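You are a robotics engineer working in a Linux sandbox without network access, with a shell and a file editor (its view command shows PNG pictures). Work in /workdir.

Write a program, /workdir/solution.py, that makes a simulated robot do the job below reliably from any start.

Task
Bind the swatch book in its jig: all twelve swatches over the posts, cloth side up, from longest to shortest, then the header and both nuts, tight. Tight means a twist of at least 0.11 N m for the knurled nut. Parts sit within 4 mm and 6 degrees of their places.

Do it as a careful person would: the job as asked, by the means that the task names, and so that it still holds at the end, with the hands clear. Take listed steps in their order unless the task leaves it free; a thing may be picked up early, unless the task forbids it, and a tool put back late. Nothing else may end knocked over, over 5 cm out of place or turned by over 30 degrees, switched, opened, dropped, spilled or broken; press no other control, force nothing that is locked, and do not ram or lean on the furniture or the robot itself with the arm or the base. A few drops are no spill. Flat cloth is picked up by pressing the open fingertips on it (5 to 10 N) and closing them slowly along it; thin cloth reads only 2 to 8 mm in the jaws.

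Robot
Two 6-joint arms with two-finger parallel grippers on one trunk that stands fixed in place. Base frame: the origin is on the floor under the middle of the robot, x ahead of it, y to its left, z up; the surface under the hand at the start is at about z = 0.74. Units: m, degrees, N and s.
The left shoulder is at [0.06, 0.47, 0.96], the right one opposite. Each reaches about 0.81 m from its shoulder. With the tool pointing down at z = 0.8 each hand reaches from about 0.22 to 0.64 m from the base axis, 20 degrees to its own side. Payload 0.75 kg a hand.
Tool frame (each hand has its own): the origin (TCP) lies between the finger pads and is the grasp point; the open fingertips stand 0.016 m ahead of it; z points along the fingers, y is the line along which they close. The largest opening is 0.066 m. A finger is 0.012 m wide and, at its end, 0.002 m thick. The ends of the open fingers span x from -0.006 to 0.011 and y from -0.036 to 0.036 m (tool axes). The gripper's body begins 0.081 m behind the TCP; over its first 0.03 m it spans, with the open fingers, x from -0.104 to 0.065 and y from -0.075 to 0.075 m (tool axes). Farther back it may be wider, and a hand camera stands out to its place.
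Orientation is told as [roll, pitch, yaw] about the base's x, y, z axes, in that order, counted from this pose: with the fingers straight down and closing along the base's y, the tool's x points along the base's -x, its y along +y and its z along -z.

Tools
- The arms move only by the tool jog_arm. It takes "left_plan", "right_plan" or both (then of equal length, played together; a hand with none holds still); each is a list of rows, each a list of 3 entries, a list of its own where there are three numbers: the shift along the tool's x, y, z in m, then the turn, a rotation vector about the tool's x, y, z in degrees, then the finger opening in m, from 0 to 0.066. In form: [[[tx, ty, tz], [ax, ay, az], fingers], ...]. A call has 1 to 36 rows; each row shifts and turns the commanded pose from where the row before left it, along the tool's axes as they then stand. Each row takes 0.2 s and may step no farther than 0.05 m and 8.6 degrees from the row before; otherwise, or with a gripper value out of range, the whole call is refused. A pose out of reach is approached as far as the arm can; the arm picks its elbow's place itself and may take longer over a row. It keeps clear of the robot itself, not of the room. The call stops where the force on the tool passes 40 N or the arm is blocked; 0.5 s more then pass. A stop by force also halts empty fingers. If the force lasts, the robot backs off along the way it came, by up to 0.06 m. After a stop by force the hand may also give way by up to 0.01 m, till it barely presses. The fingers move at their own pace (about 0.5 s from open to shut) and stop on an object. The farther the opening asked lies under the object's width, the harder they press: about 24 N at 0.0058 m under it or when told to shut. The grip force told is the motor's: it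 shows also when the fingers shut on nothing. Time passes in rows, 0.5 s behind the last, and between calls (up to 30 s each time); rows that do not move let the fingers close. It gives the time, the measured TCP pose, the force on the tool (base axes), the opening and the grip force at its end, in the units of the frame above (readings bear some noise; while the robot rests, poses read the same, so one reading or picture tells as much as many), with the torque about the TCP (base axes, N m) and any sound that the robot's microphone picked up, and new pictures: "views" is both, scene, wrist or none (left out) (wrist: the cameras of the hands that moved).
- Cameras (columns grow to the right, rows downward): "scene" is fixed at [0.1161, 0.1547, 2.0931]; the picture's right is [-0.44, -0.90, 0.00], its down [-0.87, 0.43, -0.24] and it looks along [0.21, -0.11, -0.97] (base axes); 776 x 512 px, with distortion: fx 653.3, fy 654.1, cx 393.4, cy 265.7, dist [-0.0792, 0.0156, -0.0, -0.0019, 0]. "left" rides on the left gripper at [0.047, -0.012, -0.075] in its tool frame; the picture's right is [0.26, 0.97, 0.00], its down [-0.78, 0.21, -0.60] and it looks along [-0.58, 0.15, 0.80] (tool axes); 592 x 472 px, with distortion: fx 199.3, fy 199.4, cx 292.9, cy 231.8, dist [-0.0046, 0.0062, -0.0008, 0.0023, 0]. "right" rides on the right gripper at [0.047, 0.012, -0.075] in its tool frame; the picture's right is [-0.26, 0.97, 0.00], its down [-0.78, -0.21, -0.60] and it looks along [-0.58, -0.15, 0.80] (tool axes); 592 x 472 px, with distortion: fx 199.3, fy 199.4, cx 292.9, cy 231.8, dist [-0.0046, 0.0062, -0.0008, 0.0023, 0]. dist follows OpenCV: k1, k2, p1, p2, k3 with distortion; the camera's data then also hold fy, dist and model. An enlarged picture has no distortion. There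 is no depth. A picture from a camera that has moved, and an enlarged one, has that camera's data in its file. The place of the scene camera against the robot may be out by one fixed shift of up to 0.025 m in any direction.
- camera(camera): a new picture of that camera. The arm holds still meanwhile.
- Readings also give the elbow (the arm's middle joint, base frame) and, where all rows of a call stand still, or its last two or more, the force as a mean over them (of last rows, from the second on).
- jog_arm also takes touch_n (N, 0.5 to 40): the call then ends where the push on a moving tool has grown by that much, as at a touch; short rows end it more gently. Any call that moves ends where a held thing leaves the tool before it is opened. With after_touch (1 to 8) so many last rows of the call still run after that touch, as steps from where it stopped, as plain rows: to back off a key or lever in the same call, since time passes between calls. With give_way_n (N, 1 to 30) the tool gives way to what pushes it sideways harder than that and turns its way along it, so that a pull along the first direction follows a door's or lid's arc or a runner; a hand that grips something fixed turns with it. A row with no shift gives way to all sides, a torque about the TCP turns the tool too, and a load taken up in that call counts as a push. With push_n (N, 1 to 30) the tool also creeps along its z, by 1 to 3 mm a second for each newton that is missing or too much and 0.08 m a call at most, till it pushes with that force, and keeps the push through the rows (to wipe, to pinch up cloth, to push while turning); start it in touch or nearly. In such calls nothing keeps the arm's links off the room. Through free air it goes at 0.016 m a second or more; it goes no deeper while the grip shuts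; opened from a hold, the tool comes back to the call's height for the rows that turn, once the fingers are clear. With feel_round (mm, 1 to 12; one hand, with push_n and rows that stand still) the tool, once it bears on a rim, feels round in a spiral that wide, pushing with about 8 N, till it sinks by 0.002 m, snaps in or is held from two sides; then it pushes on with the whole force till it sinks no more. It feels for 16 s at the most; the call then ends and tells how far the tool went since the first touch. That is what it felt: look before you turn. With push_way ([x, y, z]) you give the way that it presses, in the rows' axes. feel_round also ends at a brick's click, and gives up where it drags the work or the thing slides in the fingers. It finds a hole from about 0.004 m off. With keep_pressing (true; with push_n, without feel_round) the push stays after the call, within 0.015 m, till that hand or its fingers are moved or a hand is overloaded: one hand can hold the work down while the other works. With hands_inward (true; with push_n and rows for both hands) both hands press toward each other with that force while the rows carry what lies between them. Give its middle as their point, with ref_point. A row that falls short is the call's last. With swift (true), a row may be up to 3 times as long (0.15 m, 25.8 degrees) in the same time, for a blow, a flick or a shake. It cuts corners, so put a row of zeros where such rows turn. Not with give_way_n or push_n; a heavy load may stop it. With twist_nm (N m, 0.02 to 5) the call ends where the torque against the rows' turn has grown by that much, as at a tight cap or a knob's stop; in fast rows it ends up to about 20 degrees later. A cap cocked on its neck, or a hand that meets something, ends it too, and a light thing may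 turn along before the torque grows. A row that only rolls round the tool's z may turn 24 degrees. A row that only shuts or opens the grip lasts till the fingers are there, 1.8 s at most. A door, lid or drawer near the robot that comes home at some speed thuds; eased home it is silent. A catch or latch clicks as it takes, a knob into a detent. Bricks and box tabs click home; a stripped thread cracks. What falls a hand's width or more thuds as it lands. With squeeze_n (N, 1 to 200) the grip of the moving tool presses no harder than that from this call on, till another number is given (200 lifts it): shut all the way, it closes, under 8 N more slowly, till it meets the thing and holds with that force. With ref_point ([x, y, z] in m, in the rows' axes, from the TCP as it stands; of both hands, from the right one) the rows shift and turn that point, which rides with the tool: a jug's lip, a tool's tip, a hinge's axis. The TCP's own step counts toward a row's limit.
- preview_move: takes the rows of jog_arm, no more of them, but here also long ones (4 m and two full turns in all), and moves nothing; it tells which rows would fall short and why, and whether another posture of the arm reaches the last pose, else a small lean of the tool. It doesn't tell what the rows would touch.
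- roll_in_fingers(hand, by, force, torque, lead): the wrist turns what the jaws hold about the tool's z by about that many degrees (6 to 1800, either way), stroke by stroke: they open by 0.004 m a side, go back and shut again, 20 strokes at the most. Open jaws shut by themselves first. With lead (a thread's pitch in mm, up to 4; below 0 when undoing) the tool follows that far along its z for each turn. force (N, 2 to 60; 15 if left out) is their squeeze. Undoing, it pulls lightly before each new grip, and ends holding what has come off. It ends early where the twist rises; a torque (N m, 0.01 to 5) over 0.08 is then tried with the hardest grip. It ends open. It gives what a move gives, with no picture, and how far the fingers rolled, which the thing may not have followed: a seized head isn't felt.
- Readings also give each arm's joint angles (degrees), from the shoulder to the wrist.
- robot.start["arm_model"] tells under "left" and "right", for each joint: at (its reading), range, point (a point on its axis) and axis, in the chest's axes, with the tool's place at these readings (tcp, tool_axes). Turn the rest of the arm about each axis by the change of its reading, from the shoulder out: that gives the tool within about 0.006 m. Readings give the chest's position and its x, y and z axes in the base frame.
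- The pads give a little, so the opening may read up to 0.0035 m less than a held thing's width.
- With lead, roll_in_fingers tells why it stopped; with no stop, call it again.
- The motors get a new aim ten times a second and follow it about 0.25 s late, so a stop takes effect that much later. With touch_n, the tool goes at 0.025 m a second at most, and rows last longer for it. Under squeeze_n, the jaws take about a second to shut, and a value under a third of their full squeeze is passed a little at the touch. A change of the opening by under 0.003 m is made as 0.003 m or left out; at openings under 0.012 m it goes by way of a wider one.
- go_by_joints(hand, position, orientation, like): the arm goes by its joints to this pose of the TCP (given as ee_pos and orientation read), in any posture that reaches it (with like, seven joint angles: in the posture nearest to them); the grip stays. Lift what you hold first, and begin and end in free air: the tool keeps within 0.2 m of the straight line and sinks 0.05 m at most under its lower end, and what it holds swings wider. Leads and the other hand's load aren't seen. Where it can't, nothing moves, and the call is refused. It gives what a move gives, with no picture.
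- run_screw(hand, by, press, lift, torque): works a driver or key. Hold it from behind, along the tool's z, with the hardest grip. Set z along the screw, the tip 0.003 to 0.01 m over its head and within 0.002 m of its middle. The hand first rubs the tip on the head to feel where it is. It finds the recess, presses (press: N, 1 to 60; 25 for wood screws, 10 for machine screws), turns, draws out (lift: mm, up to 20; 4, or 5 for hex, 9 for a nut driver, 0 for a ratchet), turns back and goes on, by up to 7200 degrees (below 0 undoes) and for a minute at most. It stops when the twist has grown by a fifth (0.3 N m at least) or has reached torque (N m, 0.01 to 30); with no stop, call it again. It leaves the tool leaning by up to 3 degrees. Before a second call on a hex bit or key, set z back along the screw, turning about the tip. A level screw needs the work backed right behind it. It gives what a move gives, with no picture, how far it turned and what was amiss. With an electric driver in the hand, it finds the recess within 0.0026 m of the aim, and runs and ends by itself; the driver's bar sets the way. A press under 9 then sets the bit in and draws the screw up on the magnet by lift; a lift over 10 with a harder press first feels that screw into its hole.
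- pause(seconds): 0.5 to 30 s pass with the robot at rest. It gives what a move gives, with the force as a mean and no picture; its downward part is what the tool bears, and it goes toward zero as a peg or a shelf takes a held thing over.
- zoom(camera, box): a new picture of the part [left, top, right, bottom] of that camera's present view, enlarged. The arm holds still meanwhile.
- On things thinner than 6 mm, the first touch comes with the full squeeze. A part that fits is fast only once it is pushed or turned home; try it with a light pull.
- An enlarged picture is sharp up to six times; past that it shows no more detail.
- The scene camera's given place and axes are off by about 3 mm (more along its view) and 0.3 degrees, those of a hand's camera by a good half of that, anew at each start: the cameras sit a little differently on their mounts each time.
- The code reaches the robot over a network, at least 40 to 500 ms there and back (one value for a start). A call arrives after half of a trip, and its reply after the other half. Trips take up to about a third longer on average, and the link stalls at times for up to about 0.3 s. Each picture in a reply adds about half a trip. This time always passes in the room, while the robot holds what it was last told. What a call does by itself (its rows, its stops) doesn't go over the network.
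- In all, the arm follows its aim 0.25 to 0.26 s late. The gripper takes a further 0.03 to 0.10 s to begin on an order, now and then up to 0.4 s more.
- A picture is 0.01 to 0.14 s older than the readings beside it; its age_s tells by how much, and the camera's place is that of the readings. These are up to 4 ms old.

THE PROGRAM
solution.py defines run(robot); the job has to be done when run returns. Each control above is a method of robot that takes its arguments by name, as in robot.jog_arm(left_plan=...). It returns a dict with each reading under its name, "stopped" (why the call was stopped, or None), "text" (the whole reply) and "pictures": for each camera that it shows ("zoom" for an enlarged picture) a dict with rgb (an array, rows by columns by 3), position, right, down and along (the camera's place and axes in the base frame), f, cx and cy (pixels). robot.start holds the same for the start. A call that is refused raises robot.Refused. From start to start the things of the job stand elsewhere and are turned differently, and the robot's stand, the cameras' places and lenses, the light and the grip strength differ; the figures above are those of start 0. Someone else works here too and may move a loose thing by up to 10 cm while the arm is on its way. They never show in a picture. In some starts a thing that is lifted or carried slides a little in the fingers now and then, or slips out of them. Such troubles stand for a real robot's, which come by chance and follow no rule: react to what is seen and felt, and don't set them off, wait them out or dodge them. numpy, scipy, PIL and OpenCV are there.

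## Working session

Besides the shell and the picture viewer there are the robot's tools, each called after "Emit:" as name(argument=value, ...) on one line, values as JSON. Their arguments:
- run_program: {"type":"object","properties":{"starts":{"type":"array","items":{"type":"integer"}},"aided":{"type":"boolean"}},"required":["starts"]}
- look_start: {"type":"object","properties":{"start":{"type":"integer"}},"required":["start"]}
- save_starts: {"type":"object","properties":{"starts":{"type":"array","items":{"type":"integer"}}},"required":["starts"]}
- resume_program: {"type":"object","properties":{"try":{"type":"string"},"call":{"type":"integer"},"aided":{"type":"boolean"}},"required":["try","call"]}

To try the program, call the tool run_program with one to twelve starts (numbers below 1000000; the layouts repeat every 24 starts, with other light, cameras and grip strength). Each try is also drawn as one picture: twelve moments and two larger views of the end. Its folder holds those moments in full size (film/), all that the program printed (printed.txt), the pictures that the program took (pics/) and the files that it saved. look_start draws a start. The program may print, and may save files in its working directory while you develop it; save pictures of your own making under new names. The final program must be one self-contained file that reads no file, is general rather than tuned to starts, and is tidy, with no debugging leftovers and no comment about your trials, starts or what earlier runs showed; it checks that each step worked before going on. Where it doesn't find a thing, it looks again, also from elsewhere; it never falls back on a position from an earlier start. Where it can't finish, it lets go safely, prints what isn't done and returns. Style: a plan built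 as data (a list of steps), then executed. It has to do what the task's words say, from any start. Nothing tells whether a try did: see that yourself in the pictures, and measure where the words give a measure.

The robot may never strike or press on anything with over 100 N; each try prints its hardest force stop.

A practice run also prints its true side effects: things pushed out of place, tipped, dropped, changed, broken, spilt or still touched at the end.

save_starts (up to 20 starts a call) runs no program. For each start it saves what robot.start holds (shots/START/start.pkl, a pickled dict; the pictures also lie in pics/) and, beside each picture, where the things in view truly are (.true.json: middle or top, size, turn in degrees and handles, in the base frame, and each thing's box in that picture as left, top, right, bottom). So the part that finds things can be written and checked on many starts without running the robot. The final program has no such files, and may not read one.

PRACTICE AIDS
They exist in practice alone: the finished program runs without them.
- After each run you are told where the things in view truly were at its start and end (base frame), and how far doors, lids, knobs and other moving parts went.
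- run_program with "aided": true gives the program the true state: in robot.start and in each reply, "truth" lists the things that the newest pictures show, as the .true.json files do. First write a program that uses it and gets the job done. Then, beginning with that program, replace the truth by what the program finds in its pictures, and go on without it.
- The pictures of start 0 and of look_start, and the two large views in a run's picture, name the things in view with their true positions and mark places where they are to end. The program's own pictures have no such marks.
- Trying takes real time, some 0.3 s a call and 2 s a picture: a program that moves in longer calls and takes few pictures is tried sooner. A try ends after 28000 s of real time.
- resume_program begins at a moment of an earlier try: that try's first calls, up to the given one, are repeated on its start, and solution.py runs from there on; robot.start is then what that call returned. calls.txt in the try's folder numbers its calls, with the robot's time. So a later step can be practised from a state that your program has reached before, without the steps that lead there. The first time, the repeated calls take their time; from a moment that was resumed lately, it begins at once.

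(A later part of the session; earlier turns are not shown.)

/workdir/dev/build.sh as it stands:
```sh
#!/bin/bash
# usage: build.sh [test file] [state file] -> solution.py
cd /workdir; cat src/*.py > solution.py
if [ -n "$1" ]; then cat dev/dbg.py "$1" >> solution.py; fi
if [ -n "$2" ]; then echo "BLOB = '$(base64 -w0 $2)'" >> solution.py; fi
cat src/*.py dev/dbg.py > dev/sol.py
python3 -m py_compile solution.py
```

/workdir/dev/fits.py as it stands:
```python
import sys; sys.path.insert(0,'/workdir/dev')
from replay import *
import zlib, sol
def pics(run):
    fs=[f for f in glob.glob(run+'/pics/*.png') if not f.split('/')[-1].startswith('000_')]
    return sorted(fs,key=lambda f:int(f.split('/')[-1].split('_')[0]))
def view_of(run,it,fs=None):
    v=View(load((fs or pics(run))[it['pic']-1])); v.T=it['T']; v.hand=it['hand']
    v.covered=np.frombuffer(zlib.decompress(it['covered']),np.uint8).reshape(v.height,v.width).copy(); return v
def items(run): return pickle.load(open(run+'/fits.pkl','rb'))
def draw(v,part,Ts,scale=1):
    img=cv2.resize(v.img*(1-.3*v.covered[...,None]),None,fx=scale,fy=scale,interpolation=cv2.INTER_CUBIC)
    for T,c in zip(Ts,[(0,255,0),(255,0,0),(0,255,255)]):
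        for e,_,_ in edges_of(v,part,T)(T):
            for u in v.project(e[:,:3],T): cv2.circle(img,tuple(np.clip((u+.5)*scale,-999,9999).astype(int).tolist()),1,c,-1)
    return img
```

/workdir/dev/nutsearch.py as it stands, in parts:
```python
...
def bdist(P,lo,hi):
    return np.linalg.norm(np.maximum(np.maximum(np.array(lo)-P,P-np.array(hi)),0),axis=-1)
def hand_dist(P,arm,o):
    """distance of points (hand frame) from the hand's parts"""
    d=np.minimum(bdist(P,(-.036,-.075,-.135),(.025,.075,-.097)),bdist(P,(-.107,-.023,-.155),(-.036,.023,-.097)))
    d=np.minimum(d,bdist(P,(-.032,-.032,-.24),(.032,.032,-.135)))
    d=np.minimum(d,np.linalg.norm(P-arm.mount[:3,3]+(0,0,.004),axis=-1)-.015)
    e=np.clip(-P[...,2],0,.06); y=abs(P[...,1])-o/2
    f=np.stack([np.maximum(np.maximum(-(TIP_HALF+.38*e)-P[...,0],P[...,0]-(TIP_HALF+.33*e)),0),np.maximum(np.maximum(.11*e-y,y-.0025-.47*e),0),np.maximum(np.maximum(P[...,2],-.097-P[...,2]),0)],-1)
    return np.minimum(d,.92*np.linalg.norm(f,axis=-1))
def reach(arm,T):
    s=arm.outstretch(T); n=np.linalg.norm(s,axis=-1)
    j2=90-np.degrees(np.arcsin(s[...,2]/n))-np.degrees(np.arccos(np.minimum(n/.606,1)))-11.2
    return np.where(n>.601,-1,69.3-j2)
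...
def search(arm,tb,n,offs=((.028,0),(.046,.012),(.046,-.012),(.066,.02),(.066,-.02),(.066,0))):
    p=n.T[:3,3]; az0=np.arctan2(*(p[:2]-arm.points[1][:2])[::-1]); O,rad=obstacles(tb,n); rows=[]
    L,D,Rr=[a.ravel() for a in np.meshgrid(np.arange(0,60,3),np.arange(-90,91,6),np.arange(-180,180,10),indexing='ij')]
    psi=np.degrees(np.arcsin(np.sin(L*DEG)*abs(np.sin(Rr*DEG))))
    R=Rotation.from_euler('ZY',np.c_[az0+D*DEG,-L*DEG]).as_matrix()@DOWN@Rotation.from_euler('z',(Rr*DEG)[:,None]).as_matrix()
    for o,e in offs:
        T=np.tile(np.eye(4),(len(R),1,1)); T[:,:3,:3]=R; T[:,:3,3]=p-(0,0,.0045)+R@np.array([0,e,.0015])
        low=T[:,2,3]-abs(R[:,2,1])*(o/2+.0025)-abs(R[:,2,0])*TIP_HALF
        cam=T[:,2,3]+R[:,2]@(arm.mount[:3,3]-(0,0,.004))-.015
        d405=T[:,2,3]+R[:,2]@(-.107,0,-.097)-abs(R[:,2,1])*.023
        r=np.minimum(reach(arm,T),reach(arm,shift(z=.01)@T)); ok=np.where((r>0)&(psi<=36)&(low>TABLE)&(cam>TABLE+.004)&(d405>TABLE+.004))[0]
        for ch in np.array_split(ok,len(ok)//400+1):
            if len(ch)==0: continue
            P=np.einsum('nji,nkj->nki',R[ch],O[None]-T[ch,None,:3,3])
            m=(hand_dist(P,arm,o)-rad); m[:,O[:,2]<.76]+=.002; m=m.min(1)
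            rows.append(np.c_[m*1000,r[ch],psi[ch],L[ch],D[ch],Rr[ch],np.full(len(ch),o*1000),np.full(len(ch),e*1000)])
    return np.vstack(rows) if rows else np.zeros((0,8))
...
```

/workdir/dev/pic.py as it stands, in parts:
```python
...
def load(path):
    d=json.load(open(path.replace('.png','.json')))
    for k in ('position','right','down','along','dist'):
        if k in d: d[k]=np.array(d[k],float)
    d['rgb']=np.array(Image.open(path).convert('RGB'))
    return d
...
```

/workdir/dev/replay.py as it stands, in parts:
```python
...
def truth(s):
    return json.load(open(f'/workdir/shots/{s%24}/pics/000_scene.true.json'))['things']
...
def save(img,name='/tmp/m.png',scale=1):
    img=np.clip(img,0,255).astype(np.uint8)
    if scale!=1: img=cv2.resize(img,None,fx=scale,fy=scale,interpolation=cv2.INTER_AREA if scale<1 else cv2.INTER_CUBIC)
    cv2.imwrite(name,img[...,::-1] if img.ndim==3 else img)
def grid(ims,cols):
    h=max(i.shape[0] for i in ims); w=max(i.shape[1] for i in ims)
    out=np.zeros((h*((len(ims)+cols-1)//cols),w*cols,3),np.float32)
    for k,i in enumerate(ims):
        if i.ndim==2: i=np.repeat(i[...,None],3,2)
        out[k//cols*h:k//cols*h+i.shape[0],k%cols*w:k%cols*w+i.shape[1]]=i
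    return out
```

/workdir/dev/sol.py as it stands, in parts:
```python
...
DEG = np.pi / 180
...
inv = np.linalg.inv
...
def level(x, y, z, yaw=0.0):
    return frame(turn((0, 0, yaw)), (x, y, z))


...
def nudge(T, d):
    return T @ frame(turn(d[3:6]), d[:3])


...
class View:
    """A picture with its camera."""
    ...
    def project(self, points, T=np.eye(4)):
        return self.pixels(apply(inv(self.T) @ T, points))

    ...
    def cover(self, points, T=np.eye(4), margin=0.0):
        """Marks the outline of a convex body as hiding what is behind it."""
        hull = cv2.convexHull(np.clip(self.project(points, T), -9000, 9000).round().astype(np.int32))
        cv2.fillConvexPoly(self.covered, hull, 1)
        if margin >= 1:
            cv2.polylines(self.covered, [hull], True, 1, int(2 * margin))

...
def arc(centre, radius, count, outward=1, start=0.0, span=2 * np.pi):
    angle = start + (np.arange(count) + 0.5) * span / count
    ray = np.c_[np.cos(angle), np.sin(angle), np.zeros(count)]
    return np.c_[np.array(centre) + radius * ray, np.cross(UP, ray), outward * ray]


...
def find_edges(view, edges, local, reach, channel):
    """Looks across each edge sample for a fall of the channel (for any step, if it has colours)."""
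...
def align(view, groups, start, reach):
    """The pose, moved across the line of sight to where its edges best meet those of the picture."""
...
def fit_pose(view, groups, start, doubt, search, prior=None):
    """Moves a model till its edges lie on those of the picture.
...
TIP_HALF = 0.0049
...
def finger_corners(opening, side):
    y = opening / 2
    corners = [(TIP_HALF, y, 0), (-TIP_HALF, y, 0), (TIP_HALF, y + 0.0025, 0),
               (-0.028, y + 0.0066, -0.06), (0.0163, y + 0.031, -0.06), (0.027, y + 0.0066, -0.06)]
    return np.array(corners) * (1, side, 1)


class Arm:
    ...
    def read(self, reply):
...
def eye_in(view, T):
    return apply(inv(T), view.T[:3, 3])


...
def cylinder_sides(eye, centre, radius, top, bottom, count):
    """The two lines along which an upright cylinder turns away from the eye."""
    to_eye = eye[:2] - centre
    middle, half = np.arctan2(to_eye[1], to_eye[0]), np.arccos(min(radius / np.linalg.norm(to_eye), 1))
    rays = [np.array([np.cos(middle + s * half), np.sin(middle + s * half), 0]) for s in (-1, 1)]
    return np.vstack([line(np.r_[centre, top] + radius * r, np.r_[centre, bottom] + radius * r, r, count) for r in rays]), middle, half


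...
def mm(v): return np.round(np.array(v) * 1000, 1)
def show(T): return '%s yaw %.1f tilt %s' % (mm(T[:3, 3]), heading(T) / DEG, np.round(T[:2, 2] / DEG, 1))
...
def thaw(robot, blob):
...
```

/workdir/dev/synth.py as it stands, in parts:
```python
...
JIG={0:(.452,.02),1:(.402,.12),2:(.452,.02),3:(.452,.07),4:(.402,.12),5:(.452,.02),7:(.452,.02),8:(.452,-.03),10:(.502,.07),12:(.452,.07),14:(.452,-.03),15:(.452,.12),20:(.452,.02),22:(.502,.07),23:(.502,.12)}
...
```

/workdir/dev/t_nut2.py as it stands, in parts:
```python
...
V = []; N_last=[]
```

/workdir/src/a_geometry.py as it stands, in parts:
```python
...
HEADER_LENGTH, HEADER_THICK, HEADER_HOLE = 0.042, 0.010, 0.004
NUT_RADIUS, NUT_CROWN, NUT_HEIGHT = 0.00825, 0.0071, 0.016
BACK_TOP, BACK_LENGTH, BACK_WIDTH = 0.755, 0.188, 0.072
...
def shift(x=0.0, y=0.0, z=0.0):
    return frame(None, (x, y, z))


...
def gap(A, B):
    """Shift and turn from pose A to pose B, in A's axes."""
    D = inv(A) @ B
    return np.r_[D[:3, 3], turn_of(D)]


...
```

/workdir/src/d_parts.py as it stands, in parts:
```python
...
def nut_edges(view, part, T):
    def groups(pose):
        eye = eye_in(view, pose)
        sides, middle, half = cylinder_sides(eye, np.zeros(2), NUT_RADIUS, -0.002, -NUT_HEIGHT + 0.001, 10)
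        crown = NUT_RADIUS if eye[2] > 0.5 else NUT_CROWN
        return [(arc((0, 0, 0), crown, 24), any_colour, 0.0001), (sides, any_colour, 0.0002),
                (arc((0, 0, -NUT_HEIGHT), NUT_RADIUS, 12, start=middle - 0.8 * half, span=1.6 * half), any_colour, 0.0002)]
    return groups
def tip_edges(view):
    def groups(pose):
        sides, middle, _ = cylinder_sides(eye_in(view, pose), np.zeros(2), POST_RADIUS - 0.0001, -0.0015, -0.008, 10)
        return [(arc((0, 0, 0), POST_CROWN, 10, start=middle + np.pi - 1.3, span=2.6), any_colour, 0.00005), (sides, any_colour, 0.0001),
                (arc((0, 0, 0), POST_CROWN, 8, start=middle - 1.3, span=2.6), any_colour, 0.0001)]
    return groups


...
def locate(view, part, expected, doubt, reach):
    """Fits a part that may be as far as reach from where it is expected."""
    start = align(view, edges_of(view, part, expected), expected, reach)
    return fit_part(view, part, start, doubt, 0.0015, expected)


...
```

```bash
cd /workdir; r=$(ls -d runs/* | tail -1); grep -E "STROKE|SOUND|foot-tip" $r/notes.txt | sed -e "s/'roll //g; s/'centre'://; s/'foot_top_z'://" | cut -c1-200
```

```text
18 t650 above foot-tip [0.7 0.2 5.1] hand [0.8 0.6 4.1] F [13.0, -15.3, -2.1] T [0.14 0.19 0.14] roll -0.049 w 15.6
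20 t652 low-2 foot-tip [ 1.2  0.7 -1.2] hand [ 1.5  0.8 -1.6] F [1.6, -1.7, 2.9] T [0.11 0.17 0.13] roll -0.054 w 15.6
22 t654 low-6 foot-tip [ 1.3  0.7 -1.8] hand [ 1.6  1.  -2.3] F [-9.5, 11.0, 5.9] T [0.11 0.09 0.07] roll -0.004 w 15.6
24 t660 turned foot-tip [ 0.3 -2.1 -4.3] hand [ 0.3 -1.8 -4.9] F [-14.0, 9.0, 1.9] T [ 0.08 -0.32  0.09] roll 0.089 w 15.6
26 t661 open foot-tip [ 0.6 -1.9 -4.3] hand [ 0.1 -1.9 -5.6] F [-11.0, 6.9, 1.5] T [ 0.01 -0.22  0.12] roll 0.011 w 27.6
33 t678 STROKE 0 [0.096'] roll 0.066 { [0.528, 0.04, 0.838], 'yaw': 146.0, 'tilt': 0,  [0.83, 0.846]}
37 t692 STROKE 1 [0.063'] roll 0.051 { [0.527, 0.041, 0.838], 'yaw': 55.0, 'tilt': 0,  [0.83, 0.846]}
41 t706 STROKE 2 [0.039'] roll 0.028 { [0.527, 0.041, 0.837], 'yaw': -35.0, 'tilt': 0,  [0.829, 0.845]}
45 t720 STROKE 3 [-0.024'] roll 0.028 { [0.527, 0.041, 0.837], 'yaw': -125.0, 'tilt': 0,  [0.829, 0.845]}
50 t734 STROKE 4 [0.062'] roll 0.068 { [0.527, 0.041, 0.837], 'yaw': 145.0, 'tilt': 0,  [0.829, 0.845]}
54 t747 STROKE 5 [0.071'] roll -0.002 { [0.527, 0.041, 0.837], 'yaw': 55.0, 'tilt': 0,  [0.829, 0.845]}
60 t763 STROKE 6 [0.074'] roll 0.000 { [0.528, 0.041, 0.836], 'yaw': -36.0, 'tilt': 0,  [0.828, 0.844]}
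64 t777 STROKE 7 [0.064'] roll -0.001 { [0.528, 0.04, 0.836], 'yaw': -125.0, 'tilt': 0,  [0.828, 0.844]}
69 t791 STROKE 8 [0.035'] roll 0.030 { [0.528, 0.04, 0.836], 'yaw': 145.0, 'tilt': 0,  [0.828, 0.844]}
73 t805 STROKE 9 [0.070'] roll -0.030 { [0.528, 0.04, 0.836], 'yaw': 55.0, 'tilt': 0,  [0.828, 0.844]}
77 t819 STROKE 10 [0.101'] roll 0.017 { [0.529, 0.041, 0.835], 'yaw': -35.0, 'tilt': 0,  [0.827, 0.843]}
81 t833 STROKE 11 [0.058'] roll 0.042 { [0.528, 0.039, 0.835], 'yaw': -125.0, 'tilt': 0,  [0.827, 0.843]}
86 t847 STROKE 12 [0.039'] roll 0.059 { [0.529, 0.04, 0.835], 'yaw': 144.0, 'tilt': 0,  [0.827, 0.843]}
90 t861 STROKE 13 [0.079'] roll 0.009 { [0.529, 0.039, 0.835], 'yaw': 55.0, 'tilt': 0,  [0.827, 0.843]}
94 t874 STROKE 14 [0.050'] roll 0.025 { [0.529, 0.04, 0.834], 'yaw': -35.0, 'tilt': 0,  [0.826, 0.842]}
98 t888 STROKE 15 [0.115'] roll 0.041 { [0.529, 0.04, 0.834], 'yaw': -125.0, 'tilt': 0,  [0.826, 0.842]}
103 t902 STROKE 16 [0.088'] roll 0.018 { [0.529, 0.04, 0.834], 'yaw': 144.0, 'tilt': 0,  [0.826, 0.842]}
107 t916 STROKE 17 [0.026'] roll -0.017 { [0.529, 0.04, 0.834], 'yaw': 54.0, 'tilt': 0,  [0.826, 0.842]}
114 t932 STROKE 18 [0.038', -0.014', 0.087', 0.115'] roll -0.016 { [0.529, 0.041, 0.833], 'yaw': -36.0, 'tilt': 0,  [0.825, 0.841]}
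121 t948 STROKE 19 [-0.017', 0.022', 0.086', 0.096'] roll 0.060 { [0.529, 0.039, 0.833], 'yaw': -126.0, 'tilt': 0,  [0.825, 0.841]}
129 t964 STROKE 20 [0.022', 0.051', 0.089', 0.075'] roll 0.063 { [0.529, 0.04, 0.833], 'yaw': 144.0, 'tilt': 0,  [0.825, 0.841]}
137 t981 STROKE 21 [0.043', 0.005', 0.070', 0.072'] roll 0.044 { [0.529, 0.04, 0.833], 'yaw': 54.0, 'tilt': 0,  [0.825, 0.841]}
145 t998 STROKE 22 [0.021', 0.021', 0.064', -0.064'] roll -0.033 { [0.529, 0.04, 0.832], 'yaw': -34.0, 'tilt': 0,  [0.824, 0.84]}
153 t1014 STROKE 23 [-0.180', -0.056', -0.128', 0.046'] roll 0.057 { [0.529, 0.039, 0.832], 'yaw': -57.0, 'tilt': 0,  [0.824, 0.84]}
163 t1033 STROKE 24 [-0.067', -0.017', -0.138', 0.017'] roll -0.024 { [0.529, 0.039, 0.832], 'yaw': -58.0, 'tilt': 0,  [0.824, 0.84]}
171 t1049 STROKE 25 [-0.056', -0.031', -0.184', 0.008'] roll 0.046 { [0.529, 0.04, 0.832], 'yaw': -59.0, 'tilt': 0,  [0.824, 0.84]}
179 t1066 STROKE 26 [-0.066', -0.046', -0.183', 0.046'] roll -0.056 { [0.529, 0.039, 0.832], 'yaw': -60.0, 'tilt': 0,  [0.824, 0.84]}
188 t1084 STROKE 27 [-0.000', -0.068', -0.185', -0.046'] roll 0.038 { [0.529, 0.039, 0.832], 'yaw': -61.0, 'tilt': 0,  [0.824, 0.84]}
196 t1101 STROKE 28 [0.022', -0.067', -0.109', -0.010'] roll 0.047 { [0.529, 0.039, 0.832], 'yaw': -62.0, 'tilt': 0,  [0.824, 0.84]}
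204 t1117 STROKE 29 [0.029', -0.077', -0.106', -0.053'] roll 0.039 { [0.529, 0.039, 0.832], 'yaw': -63.0, 'tilt': 0,  [0.824, 0.84]}
212 t1134 STROKE 30 [0.044', -0.069', -0.117', -0.003'] roll -0.037 { [0.529, 0.039, 0.832], 'yaw': -63.0, 'tilt': 0,  [0.824, 0.84]}
220 t1151 STROKE 31 [0.053', -0.039', -0.102', -0.014'] roll 0.063 { [0.529, 0.039, 0.832], 'yaw': -64.0, 'tilt': 0,  [0.824, 0.84]}
228 t1167 STROKE 32 [0.002', -0.104', -0.031', -0.038'] roll 0.067 { [0.529, 0.039, 0.832], 'yaw': -65.0, 'tilt': 0,  [0.824, 0.84]}
```

```bash
cd /workdir
cat > /tmp/f3.py <<'E'
import sys; sys.path.insert(0,'dev')
from fits import *
run='runs/023_start0'; V=pickle.load(open(run+'/more.pkl','rb'))['V']; fs=pics(run)
ims=[]
for k in (1,-1):
    tag,n,T,hand,w=V[k]; v=View(load(fs[n-1])); v.T=T
    it=[i for i in items(run) if i['pic']==n][0]; N=it['result']
    c=v.project(np.array([0,0,-.008]),N).astype(int); x0,y0=c[0]-130,c[1]-150
    ims.append(cv2.resize(np.clip(v.img[y0:y0+300,x0:x0+260]*1.6,0,255),None,fx=2.6,fy=2.6,interpolation=cv2.INTER_CUBIC))
save(grid(ims,2))
E
python3 /tmp/f3.py
```

```text
(no output)
```

View /tmp/m.png

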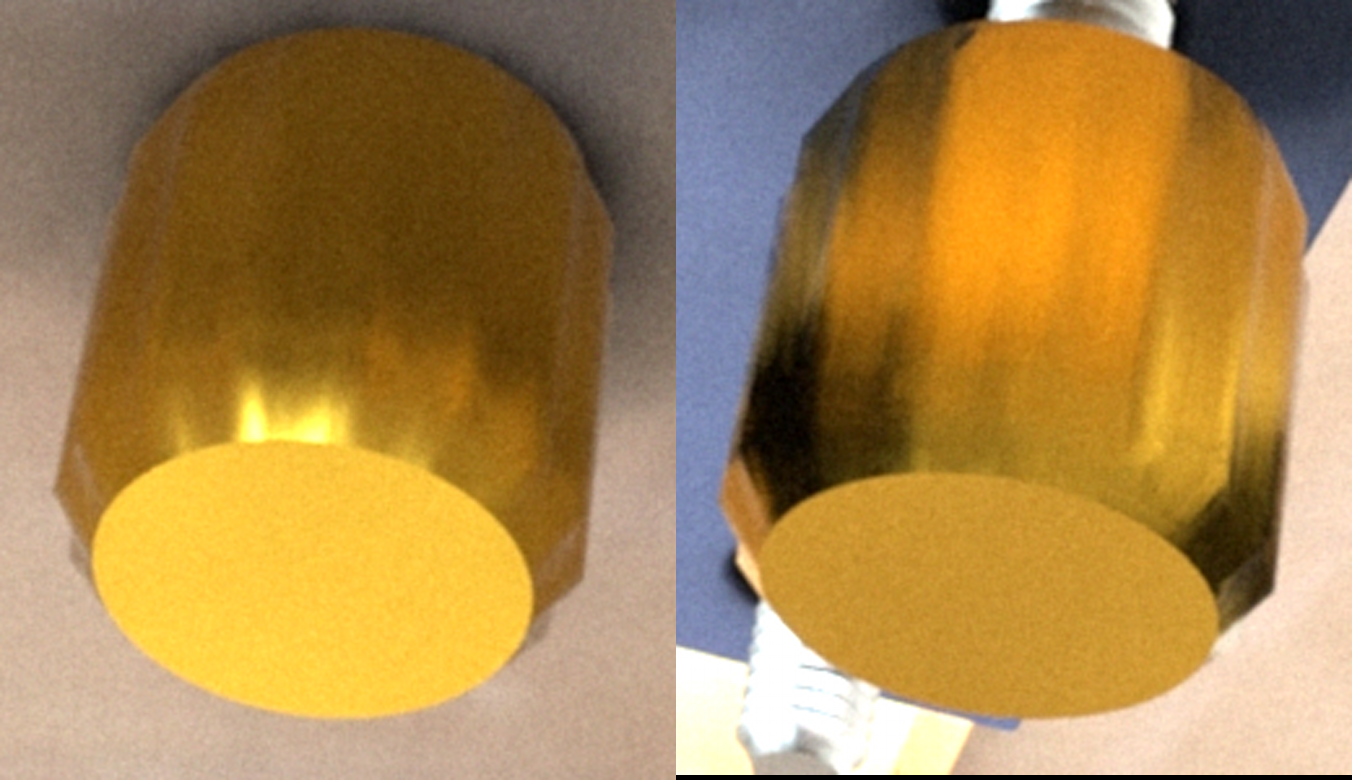

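```bash
cd /workdir; cat > /tmp/f4.py <<'E'
import sys; sys.path.insert(0,'dev')
from fits import *
for run,tags in(('runs/023_start0',('table','open')),('runs/024_start0',('back',))):
  V=pickle.load(open(run+'/more.pkl','rb'))['V']; fs=pics(run); I=items(run)
  for tag,n,T,hand,w in [x for x in V if x[0] in tags][:9]:
    v=View(load(fs[n-1])); v.T=T
    N=level(*[i for i in I if i['pic']==n][0]['result'][:3,3])
    for s in(-1,1): v.cover(finger_corners(w,s),hand,margin=6)
    def model(p):
        pose=nudge(N,np.r_[p[:3],p[5:7],0]); sides,mid,half=cylinder_sides(eye_in(v,pose),np.zeros(2),.0082,-.003,-.013,12)
        return pose,np.vstack([arc((0,0,0),p[3],40),sides,arc((0,0,-.016),p[4],20,start=mid-.7*half,span=1.4*half)])
    p=np.array([0,0,0,.007,.008,0,0])
    for reach in(8,5,3,3):
        pose,e=model(p); found,normal,seen,clear=find_edges(v,e,inv(v.T)@pose,reach,any_colour)
        def res(p):
            pose,e=model(p); return np.r_[((v.project(e[:,:3],pose)-found)*normal).sum(1)*seen*clear,p[5:7]/(.5*DEG)*.5]
        r=least_squares(res,p,loss='soft_l1',f_scale=.5,x_scale=1e-3); p=r.x
    print(tag,'crown %.2f foot %.2f'%(p[3]*1e3,p[4]*1e3),'top at',mm(model(p)[0][:3,3]),np.round(p[5:]/DEG,1),'rms %.2f'%np.std(r.fun))
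E
python3 /tmp/f4.py
```

```text
table crown 6.83 foot 7.04 top at [628.5 182.3 758.6] [ 0. -0.] rms 0.70
table crown 6.82 foot 6.96 top at [628.6 182.1 758.4] [-0.1 -0. ] rms 0.61
open crown 6.86 foot 6.98 top at [517.   36.6 847.6] [ 0.3 -0.2] rms 1.02
back crown 6.83 foot 6.88 top at [514.6  34.1 848.1] [-0.2  0.1] rms 0.66
back crown 6.99 foot 7.20 top at [515.8  35.2 846.3] [0.4 0.4] rms 0.74
back crown 6.97 foot 7.17 top at [516.3  34.6 845.1] [0.3 0.3] rms 0.78
back crown 6.82 foot 6.90 top at [515.1  33.4 845. ] [-0.2  0.1] rms 0.82
back crown 6.84 foot 6.90 top at [516.1  33.9 844. ] [-0.2  0.1] rms 0.58
back crown 6.84 foot 7.63 top at [516.1  33.5 842.8] [-0.2  0. ] rms 0.58
back crown 6.83 foot 7.31 top at [515.8  33.7 842.7] [-0.1  0.1] rms 0.62
back crown 6.84 foot 6.95 top at [516.3  33.9 842.5] [-0.2  0.1] rms 0.86
back crown 6.83 foot 6.77 top at [516.   33.7 842.2] [-0.   0.2] rms 0.86
```

```bash
cd /workdir; python3 - <<'E'
p='src/a_geometry.py'; s=open(p).read()
s=s.replace("NUT_RADIUS, NUT_CROWN, NUT_HEIGHT = 0.00825, 0.0071, 0.016","NUT_RADIUS, NUT_CROWN, NUT_FOOT, NUT_HEIGHT = 0.0083, 0.007, 0.0077, 0.016")
open(p,'w').write(s)
p='src/d_parts.py'; s=open(p).read()
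s=s.replace("NUT_RADIUS, -0.002, -NUT_HEIGHT + 0.001, 10)","NUT_RADIUS, -0.003, -NUT_HEIGHT + 0.003, 10)")
s=s.replace("(arc((0, 0, -NUT_HEIGHT), NUT_RADIUS, 12, start=middle - 0.8 * half, span=1.6 * half), any_colour, 0.0002)","(arc((0, 0, -NUT_HEIGHT), NUT_FOOT, 12, start=middle - 0.6 * half, span=1.2 * half), any_colour, 0.0002)")
open(p,'w').write(s)
E
dev/build.sh; cat > /tmp/f5.py <<'E'
import sys; sys.path.insert(0,'dev')
from fits import *
class R: start=pickle.load(open('shots/0/start.pkl','rb'))
import base64
arms,table=thaw(R,base64.b64encode(open('dev/s0.bin','rb').read()))
M=pickle.load(open('runs/017_start0/more.pkl','rb'))['V']
L=[('runs/017_start0/pics/452_zoom.png',M[-2][1]),('runs/017_start0/pics/454_zoom.png',M[-1][1])]
for run in('runs/023_start0','runs/024_start0'):
    V=pickle.load(open(run+'/more.pkl','rb'))['V']; h=[x for x in V if x[0]=='hover'][0]; L.append((pics(run)[h[1]-1],h[2]))
for f,T in L:
    v=View(load(f)); v.T=T; H=table.header.T
    h=locate(v,table.header,H,[.004,.004,.003,.5*DEG,.5*DEG,3*DEG],.008); print(f,show(h.T),h.support)
    for y in(-.02,.02):
      for hh in(.0085,.009,.0095,.010):
        t0=h.T@shift(0,y,hh); g=tip_edges(v); ft=fit_pose(v,g,align(v,g,t0,.002),[.002,.002,.00001,1e-4,1e-4,1e-4],.0006,t0)
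        print('   ',y,hh,mm(gap(t0,ft.T)[:3]),ft.support)
E
python3 /tmp/f5.py
```

```text
runs/017_start0/pics/452_zoom.png [517.5  13.5 823.4] yaw -0.3 tilt [0.2 0.1] [0.75 0.94]
    -0.02 0.0085 [-0.7  0.4 -0. ] [0.4  0.7  0.62]
    -0.02 0.009 [1.3 0.1 0. ] [1.   0.65 0.5 ]
    -0.02 0.0095 [0.8 0.6 0. ] [1.   0.65 0.62]
    -0.02 0.01 [0.3 1.2 0. ] [1.   0.65 0.62]
    0.02 0.0085 [0.5 1.  0. ] [0.  0.9 0.5]
    0.02 0.009 [1.2 0.4 0. ] [1.   0.95 0.88]
    0.02 0.0095 [0.7 0.8 0. ] [1.   0.95 0.88]
    0.02 0.01 [0.2 1.1 0. ] [1.   1.   0.75]
runs/017_start0/pics/454_zoom.png [517.4  13.3 823.8] yaw -0.2 tilt [ 0.3 -0.1] [0.79 0.88]
    -0.02 0.0085 [-0.   0.4 -0. ] [0.2  0.05 0.62]
    -0.02 0.009 [ 1.3 -0.   0. ] [1.   0.75 0.75]
    -0.02 0.0095 [0.7 0.7 0. ] [1.   0.8  0.75]
    -0.02 0.01 [0.1 1.4 0. ] [1.   0.8  0.88]
    0.02 0.0085 [0.4 1.1 0. ] [0.2 0.9 0.5]
    0.02 0.009 [1.3 0.4 0. ] [1.   0.8  0.88]
    0.02 0.0095 [0.7 0.8 0. ] [1.   0.85 0.88]
    0.02 0.01 [0.1 1.2 0. ] [1.   0.85 0.88]
runs/023_start0/pics/454_zoom.png [516.6  13.7 824. ] yaw -0.2 tilt [-0.3 -0.1] [0.79 0.92]
    -0.02 0.0085 [-0.5  0.2 -0. ] [0.3 0.4 0.5]
    -0.02 0.009 [1.4 0.6 0. ] [1.   0.65 0.75]
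    -0.02 0.0095 [0.9 0.8 0. ] [1.   0.65 0.88]
    -0.02 0.01 [0.3 0.9 0. ] [1.   0.7  0.88]
    0.02 0.0085 [-0.4  0.5  0. ] [0.4  1.   0.62]
    0.02 0.009 [-0.9 -0.2 -0. ] [0.7 1.  1. ]
    0.02 0.0095 [-0.6 -0.6 -0. ] [0.3  0.6  0.62]
    0.02 0.01 [-1.2 -0.7 -0. ] [0.4  0.65 0.62]
runs/024_start0/pics/454_zoom.png [516.6  13.7 824. ] yaw -0.2 tilt [-0.3 -0. ] [0.71 0.97]
    -0.02 0.0085 [0.1 1.  0. ] [0.1  0.8  0.88]
    -0.02 0.009 [1.3 0.6 0. ] [1.   0.8  0.88]
    -0.02 0.0095 [0.8 0.8 0. ] [1.   0.8  0.88]
    -0.02 0.01 [0.3 0.9 0. ] [1.   0.85 0.88]
    0.02 0.0085 [-0.3 -0.1 -0. ] [0.4  1.   0.62]
    0.02 0.009 [ 1.1  0.3 -0. ] [0.5  0.9  0.38]
    0.02 0.0095 [ 0.6  0.2 -0. ] [0.5  0.9  0.38]
    0.02 0.01 [0.4 0.6 0. ] [1.   1.   0.75]
```

```bash
cd /workdir
python3 - <<'E'
p='dev/nutsearch.py'; s=open(p).read()
old=s[s.index('    d=np.minimum(bdist(P,(-.036'):s.index("def reach")]
new='''    cy=-.012*arm.side
    B=[((-.022,-.075,-.117),(.017,.075,-.090)),((-.037,-.04,-.117),(.028,.04,-.10)),((-.043,-.022,-.15),(.012,.022,-.115)),((-.11,-.022,-.153),(-.055,.022,-.105)),
       ((.03,cy-.014,-.115),(.062,cy+.014,-.086)),((-.032,-.032,-.24),(.032,.032,-.135))]
    d=np.min([bdist(P,a,b) for a,b in B],axis=0)
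    e=np.clip(-P[...,2],0,.067); y=abs(P[...,1])-o/2
    f=np.stack([np.maximum(np.maximum(-(TIP_HALF+.39*e)-P[...,0],P[...,0]-(TIP_HALF+.33*e)),0),np.maximum(np.maximum(.11*e-y,y-.0025-np.minimum(.47*e,.025)),0),np.maximum(np.maximum(P[...,2],-.09-P[...,2]),0)],-1)
    return np.minimum(d,.92*np.linalg.norm(f,axis=-1))
'''
s=s.replace(old,new); s=s.replace("cam=T[:,2,3]+R[:,2]@(arm.mount[:3,3]-(0,0,.004))-.015","cam=T[:,2,3]+R[:,2]@(.062,-.012*arm.side,-.086)-abs(R[:,2,1])*.014")
s=s.replace("np.arange(-180,180,10)","np.arange(-60,61,10)")
open(p,'w').write(s)
E
time (python3 dev/nutsearch.py 0 6 9 10 15 > /tmp/a.txt & python3 dev/nutsearch.py 17 18 21 23 2 12 14 > /tmp/b.txt; wait); cat /tmp/a.txt /tmp/b.txt
```

```text
0 [0.53 0.02] [0.617, 0.023]
   psi<=1 margin 7 j2room 3.0 psi 0 lean 57 daz -18 roll 0 open 66 off 20 arm 0
   psi<=12 margin 7 j2room 3.0 psi 0 lean 57 daz -18 roll 0 open 66 off 20 arm 0
   psi<=24 margin 11 j2room 2.7 psi 23 lean 51 daz -24 roll 30 open 28 off 0 arm 0
   psi<=36 margin 11 j2room 3.5 psi 30 lean 51 daz -18 roll 40 open 46 off 12 arm 0
6 [0.53 0.07] [0.574, 0.019]
   psi<=1 margin 4 j2room 1.5 psi 0 lean 48 daz 36 roll 0 open 66 off 20 arm 1
   psi<=12 margin 6 j2room 1.1 psi 7 lean 48 daz 36 roll 10 open 66 off 20 arm 1
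   psi<=24 margin 11 j2room 4.8 psi 23 lean 51 daz 24 roll 30 open 46 off 12 arm 1
   psi<=36 margin 13 j2room 3.9 psi 29 lean 48 daz 24 roll 40 open 46 off 12 arm 1
6 [0.53 0.07] [0.613, 0.037]
   psi<=1 margin 3 j2room 1.1 psi 0 lean 39 daz -18 roll 0 open 66 off 20 arm 0
   psi<=12 margin 4 j2room 1.7 psi 6 lean 39 daz -18 roll -10 open 66 off 20 arm 0
   psi<=24 margin 5 j2room 1.0 psi 22 lean 48 daz -36 roll -30 open 46 off -12 arm 0
   psi<=36 margin 5 j2room 1.0 psi 22 lean 48 daz -36 roll -30 open 46 off -12 arm 0
9 [0.58 0.07] [0.638, 0.074]
   psi<=1 margin 2 j2room 2.3 psi 0 lean 45 daz -30 roll 0 open 28 off 0 arm 0
   psi<=12 margin 2 j2room 0.9 psi 7 lean 48 daz -30 roll -10 open 46 off 12 arm 0
   psi<=24 margin 3 j2room 0.3 psi 16 lean 54 daz -36 roll -20 open 28 off 0 arm 0
   psi<=36 margin 3 j2room 0.3 psi 16 lean 54 daz -36 roll -20 open 28 off 0 arm 0
10 [0.58 0.07] [0.625, 0.085]
   psi<=1 margin 4 j2room 1.9 psi 0 lean 30 daz -36 roll 0 open 66 off -20 arm 0
   psi<=12 margin 6 j2room 3.6 psi 6 lean 39 daz -42 roll -10 open 66 off -20 arm 0
   psi<=24 margin 6 j2room 3.6 psi 6 lean 39 daz -42 roll -10 open 66 off -20 arm 0
   psi<=36 margin 6 j2room 3.6 psi 6 lean 39 daz -42 roll -10 open 66 off -20 arm 0
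15 [0.53 0.12] [0.598, 0.058]
   psi<=1 margin 6 j2room 3.9 psi 0 lean 27 daz 6 roll 0 open 46 off -12 arm 0
   psi<=12 margin 8 j2room 3.3 psi 9 lean 27 daz -6 roll -20 open 66 off -20 arm 0
   psi<=24 margin 11 j2room 3.5 psi 23 lean 30 daz -18 roll -50 open 66 off -20 arm 0
   psi<=36 margin 11 j2room 3.5 psi 23 lean 30 daz -18 roll -50 open 66 off -20 arm 0
15 [0.53 0.12] [0.559, 0.189]
   psi<=1 margin 22 j2room 10.6 psi 0 lean 9 daz -84 roll 0 open 66 off 0 arm 0
   psi<=12 margin 22 j2room 9.1 psi 7 lean 9 daz -66 roll 50 open 66 off 20 arm 0
   psi<=24 margin 22 j2room 9.1 psi 7 lean 9 daz -66 roll 50 open 66 off 20 arm 0
   psi<=36 margin 22 j2room 9.1 psi 7 lean 9 daz -66 roll 50 open 66 off 20 arm 0
17 [0.58 0.12] [0.679, 0.091]
   psi<=1 margin 5 j2room 0.6 psi 0 lean 48 daz -12 roll 0 open 66 off 20 arm 0
   psi<=12 margin 5 j2room 0.6 psi 0 lean 48 daz -12 roll 0 open 66 off 20 arm 0
   psi<=24 margin 5 j2room 0.6 psi 0 lean 48 daz -12 roll 0 open 66 off 20 arm 0
   psi<=36 margin 5 j2room 0.6 psi 0 lean 48 daz -12 roll 0 open 66 off 20 arm 0
17 [0.58 0.12] [0.58, 0.198]
   psi<=1 margin 21 j2room 19.4 psi 0 lean 42 daz -54 roll 0 open 66 off -20 arm 0
   psi<=12 margin 21 j2room 17.3 psi 7 lean 42 daz -60 roll -10 open 66 off -20 arm 0
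   psi<=24 margin 23 j2room 20.8 psi 23 lean 27 daz -24 roll 60 open 66 off 20 arm 0
   psi<=36 margin 24 j2room 20.9 psi 26 lean 30 daz -30 roll 60 open 66 off 20 arm 0
18 [ 0.48 -0.03] [0.566, 0.027]
   psi<=1 margin 26 j2room 9.1 psi 0 lean 36 daz -18 roll 0 open 46 off 12 arm 0
   psi<=12 margin 27 j2room 8.8 psi 6 lean 36 daz -24 roll -10 open 28 off 0 arm 0
   psi<=24 margin 27 j2room 8.8 psi 6 lean 36 daz -24 roll -10 open 28 off 0 arm 0
   psi<=36 margin 27 j2room 8.8 psi 6 lean 36 daz -24 roll -10 open 28 off 0 arm 0
18 [ 0.48 -0.03] [0.532, -0.023]
   psi<=1 margin 3 j2room 4.1 psi 0 lean 30 daz -30 roll 0 open 66 off -20 arm 0
   psi<=12 margin 5 j2room 0.7 psi 11 lean 18 daz 30 roll 40 open 46 off -12 arm 1
   psi<=24 margin 5 j2room 1.1 psi 23 lean 27 daz 48 roll 60 open 28 off 0 arm 1
   psi<=36 margin 7 j2room 4.9 psi 31 lean 36 daz 48 roll 60 open 28 off 0 arm 1
21 [0.53 0.07] [0.577, 0.1]
   psi<=1 margin 5 j2room 15.8 psi 0 lean 27 daz -18 roll 0 open 66 off -20 arm 0
   psi<=12 margin 13 j2room 4.8 psi 9 lean 12 daz -48 roll 50 open 66 off -20 arm 0
   psi<=24 margin 13 j2room 4.8 psi 9 lean 12 daz -48 roll 50 open 66 off -20 arm 0
   psi<=36 margin 13 j2room 4.8 psi 9 lean 12 daz -48 roll 50 open 66 off -20 arm 0
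23 [0.58 0.12] [0.632, 0.049]
   psi<=1 margin 2 j2room 1.7 psi 0 lean 57 daz 36 roll 0 open 66 off 20 arm 0
   psi<=12 margin 2 j2room 1.7 psi 0 lean 57 daz 36 roll 0 open 66 off 20 arm 0
   psi<=24 margin 2 j2room 1.7 psi 0 lean 57 daz 36 roll 0 open 66 off 20 arm 0
   psi<=36 margin 2 j2room 1.7 psi 0 lean 57 daz 36 roll 0 open 66 off 20 arm 0
2 [0.53 0.02] [0.639, -0.028]
   psi<=1 margin 10 j2room 2.9 psi 0 lean 48 daz -12 roll 0 open 66 off -20 arm 1
   psi<=12 margin 10 j2room 2.9 psi 0 lean 48 daz -12 roll 0 open 66 off -20 arm 1
   psi<=24 margin 13 j2room 3.8 psi 24 lean 54 daz 6 roll 30 open 28 off 0 arm 1
   psi<=36 margin 13 j2room 3.8 psi 24 lean 54 daz 6 roll 30 open 28 off 0 arm 1
12 [0.53 0.07] [0.612, 0.0]
   psi<=1 margin 13 j2room 3.6 psi 0 lean 48 daz 0 roll 0 open 28 off 0 arm 1
   psi<=12 margin 15 j2room 4.2 psi 8 lean 51 daz -6 roll 10 open 28 off 0 arm 1
   psi<=24 margin 15 j2room 4.3 psi 15 lean 51 daz 6 roll 20 open 46 off 12 arm 1
   psi<=36 margin 15 j2room 4.3 psi 15 lean 51 daz 6 roll 20 open 46 off 12 arm 1
real	0m27.057s
user	0m49.751s
sys	0m1.237s
```

```bash
cd /workdir; python3 - <<'E'
import pickle,numpy as np
s=pickle.load(open('shots/0/start.pkl','rb'))
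m=s['arm_model']['left']
for k,v in m.items(): print(k,v)
E
python3 - <<'E'
import sys; sys.path.insert(0,'/workdir/dev')
from synth import *
for s in range(24):
    tr=truth(s); g=lambda n:[t for t in tr if t['name'].startswith(n)]
    j=g('swatch book back')[0]['centre'][:2] if g('swatch book back') else JIG[s]
    d=lambda c:'%.3f'%min(np.hypot(c[0]-.06,c[1]-y) for y in(-.47,.47))
    print(s,'posts %.3f %.3f'%(j[0]+.076,j[1]),'| nuts',*['(%+.0f,%+.0f d%s)'%((t['centre'][0]-j[0]-.076)*1e3,(t['centre'][1]-j[1])*1e3,d(t['centre'])) for t in g('knurled')],'| hdr',*['(%+.0f,%+.0f d%s yaw %.0f)'%((t['centre'][0]-j[0]-.076)*1e3,(t['centre'][1]-j[1])*1e3,d(t['centre']),t['yaw']+90) for t in g('book header')])
E
```

```text
at [60.87, 18.66, 0.0, 65.52, -0.03, 96.78, 60.56]
range [[-175.0, 175.0], [-104.0, 70.0], [0.0, 0.0], [2.0, 178.0], [-175.0, 175.0], [-105.0, 126.0], [-175.0, 175.0]]
point [[0.06, 0.47, -0.0481], [0.06, 0.47, 0.0], [0.06, 0.47, 0.0], [0.1342, 0.3369, 0.2652], [0.231, 0.1631, 0.2855], [0.2794, 0.0762, 0.2956], [0.2786, 0.0777, 0.1909]]
axis [[0.0, 0.0, -1.0], [0.8736, 0.4867, 0.0], [0.0, 0.0, 0.0], [0.8736, 0.4867, 0.0], [-0.4842, 0.8691, -0.1014], [0.8735, 0.4868, 0.0005], [0.0077, -0.0149, 0.9999]]
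slides [False, False, False, False, False, False, False]
tcp [0.278, 0.0791, 0.0959]
tool_axes [[-1.0, 0.0046, 0.007], [0.0047, 0.9999, 0.0149], [-0.0069, 0.0149, -0.9999]]
0 posts 0.528 0.020 | nuts (+105,+222 d0.617) (+89,+3 d0.714) | hdr (+102,-120 d0.680 yaw 34)
1 posts 0.478 0.120 | nuts (-180,-64 d0.478) (+145,+255 d0.571) | hdr (-236,+3 d0.392 yaw -59)
2 posts 0.528 0.020 | nuts (+111,-48 d0.728) (+117,+56 d0.705) | hdr (-214,+45 d0.478 yaw 2)
3 posts 0.528 0.070 | nuts (+136,-183 d0.702) (+86,+21 d0.671) | hdr (-236,+54 d0.417 yaw -54)
4 posts 0.478 0.120 | nuts (+129,-159 d0.696) (+82,-22 d0.623) | hdr (-237,-22 d0.414 yaw 43)
5 posts 0.528 0.020 | nuts (+119,-137 d0.685) (+99,+100 d0.666) | hdr (-219,+49 d0.472 yaw 193)
6 posts 0.528 0.070 | nuts (+46,-51 d0.684) (+85,-33 d0.702) | hdr (-225,-32 d0.496 yaw 222)
7 posts 0.528 0.020 | nuts (+141,+337 d0.619) (+134,-232 d0.655) | hdr (-234,-9 d0.515 yaw 189)
8 posts 0.528 -0.030 | nuts (+137,+182 d0.683) (-34,+77 d0.606) | hdr (-236,+207 d0.374 yaw 181)
9 posts 0.578 0.070 | nuts (+107,+91 d0.697) (+60,+4 d0.701) | hdr (-235,+60 d0.442 yaw 207)
10 posts 0.578 0.070 | nuts (+47,+15 d0.684) (+146,-259 d0.721) | hdr (-218,+43 d0.466 yaw -20)
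11 posts 0.528 0.120 | nuts (+126,+120 d0.637) (+114,-195 d0.703) | hdr (-237,+34 d0.391 yaw 3)
12 posts 0.528 0.070 | nuts (+84,-70 d0.725) (+159,-176 d0.725) | hdr (-241,+58 d0.410 yaw 174)
13 posts 0.528 0.020 | nuts (+149,-243 d0.665) (+111,-189 d0.653) | hdr (-249,+94 d0.418 yaw 203)
14 posts 0.528 -0.030 | nuts (+135,-40 d0.724) (+119,-235 d0.622) | hdr (-251,+77 d0.475 yaw -47)
15 posts 0.528 0.120 | nuts (+70,-62 d0.678) (+31,+69 d0.573) | hdr (-225,+70 d0.371 yaw 234)
16 posts 0.528 0.020 | nuts (+110,-222 d0.637) (+100,+178 d0.630) | hdr (-230,-14 d0.521 yaw -75)
17 posts 0.578 0.120 | nuts (+101,-29 d0.726) (+2,+78 d0.587) | hdr (+79,+52 d0.667 yaw -20)
18 posts 0.478 -0.030 | nuts (+88,+57 d0.673) (+54,+7 d0.650) | hdr (-237,+9 d0.484 yaw 175)
19 posts 0.478 0.070 | nuts (+120,-116 d0.685) (+71,-12 d0.639) | hdr (-230,-40 d0.478 yaw -88)
20 posts 0.528 0.020 | nuts (+75,-116 d0.659) (+95,-259 d0.609) | hdr (-227,-16 d0.525 yaw 65)
21 posts 0.528 0.070 | nuts (+49,+30 d0.636) (+136,-214 d0.686) | hdr (-234,-39 d0.497 yaw 264)
22 posts 0.578 0.070 | nuts (+137,-284 d0.703) (+75,+37 d0.695) | hdr (-223,+55 d0.454 yaw 214)
23 posts 0.578 0.120 | nuts (-19,+399 d0.501) (+54,-71 d0.710) | hdr (-220,+28 d0.439 yaw 166)
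```

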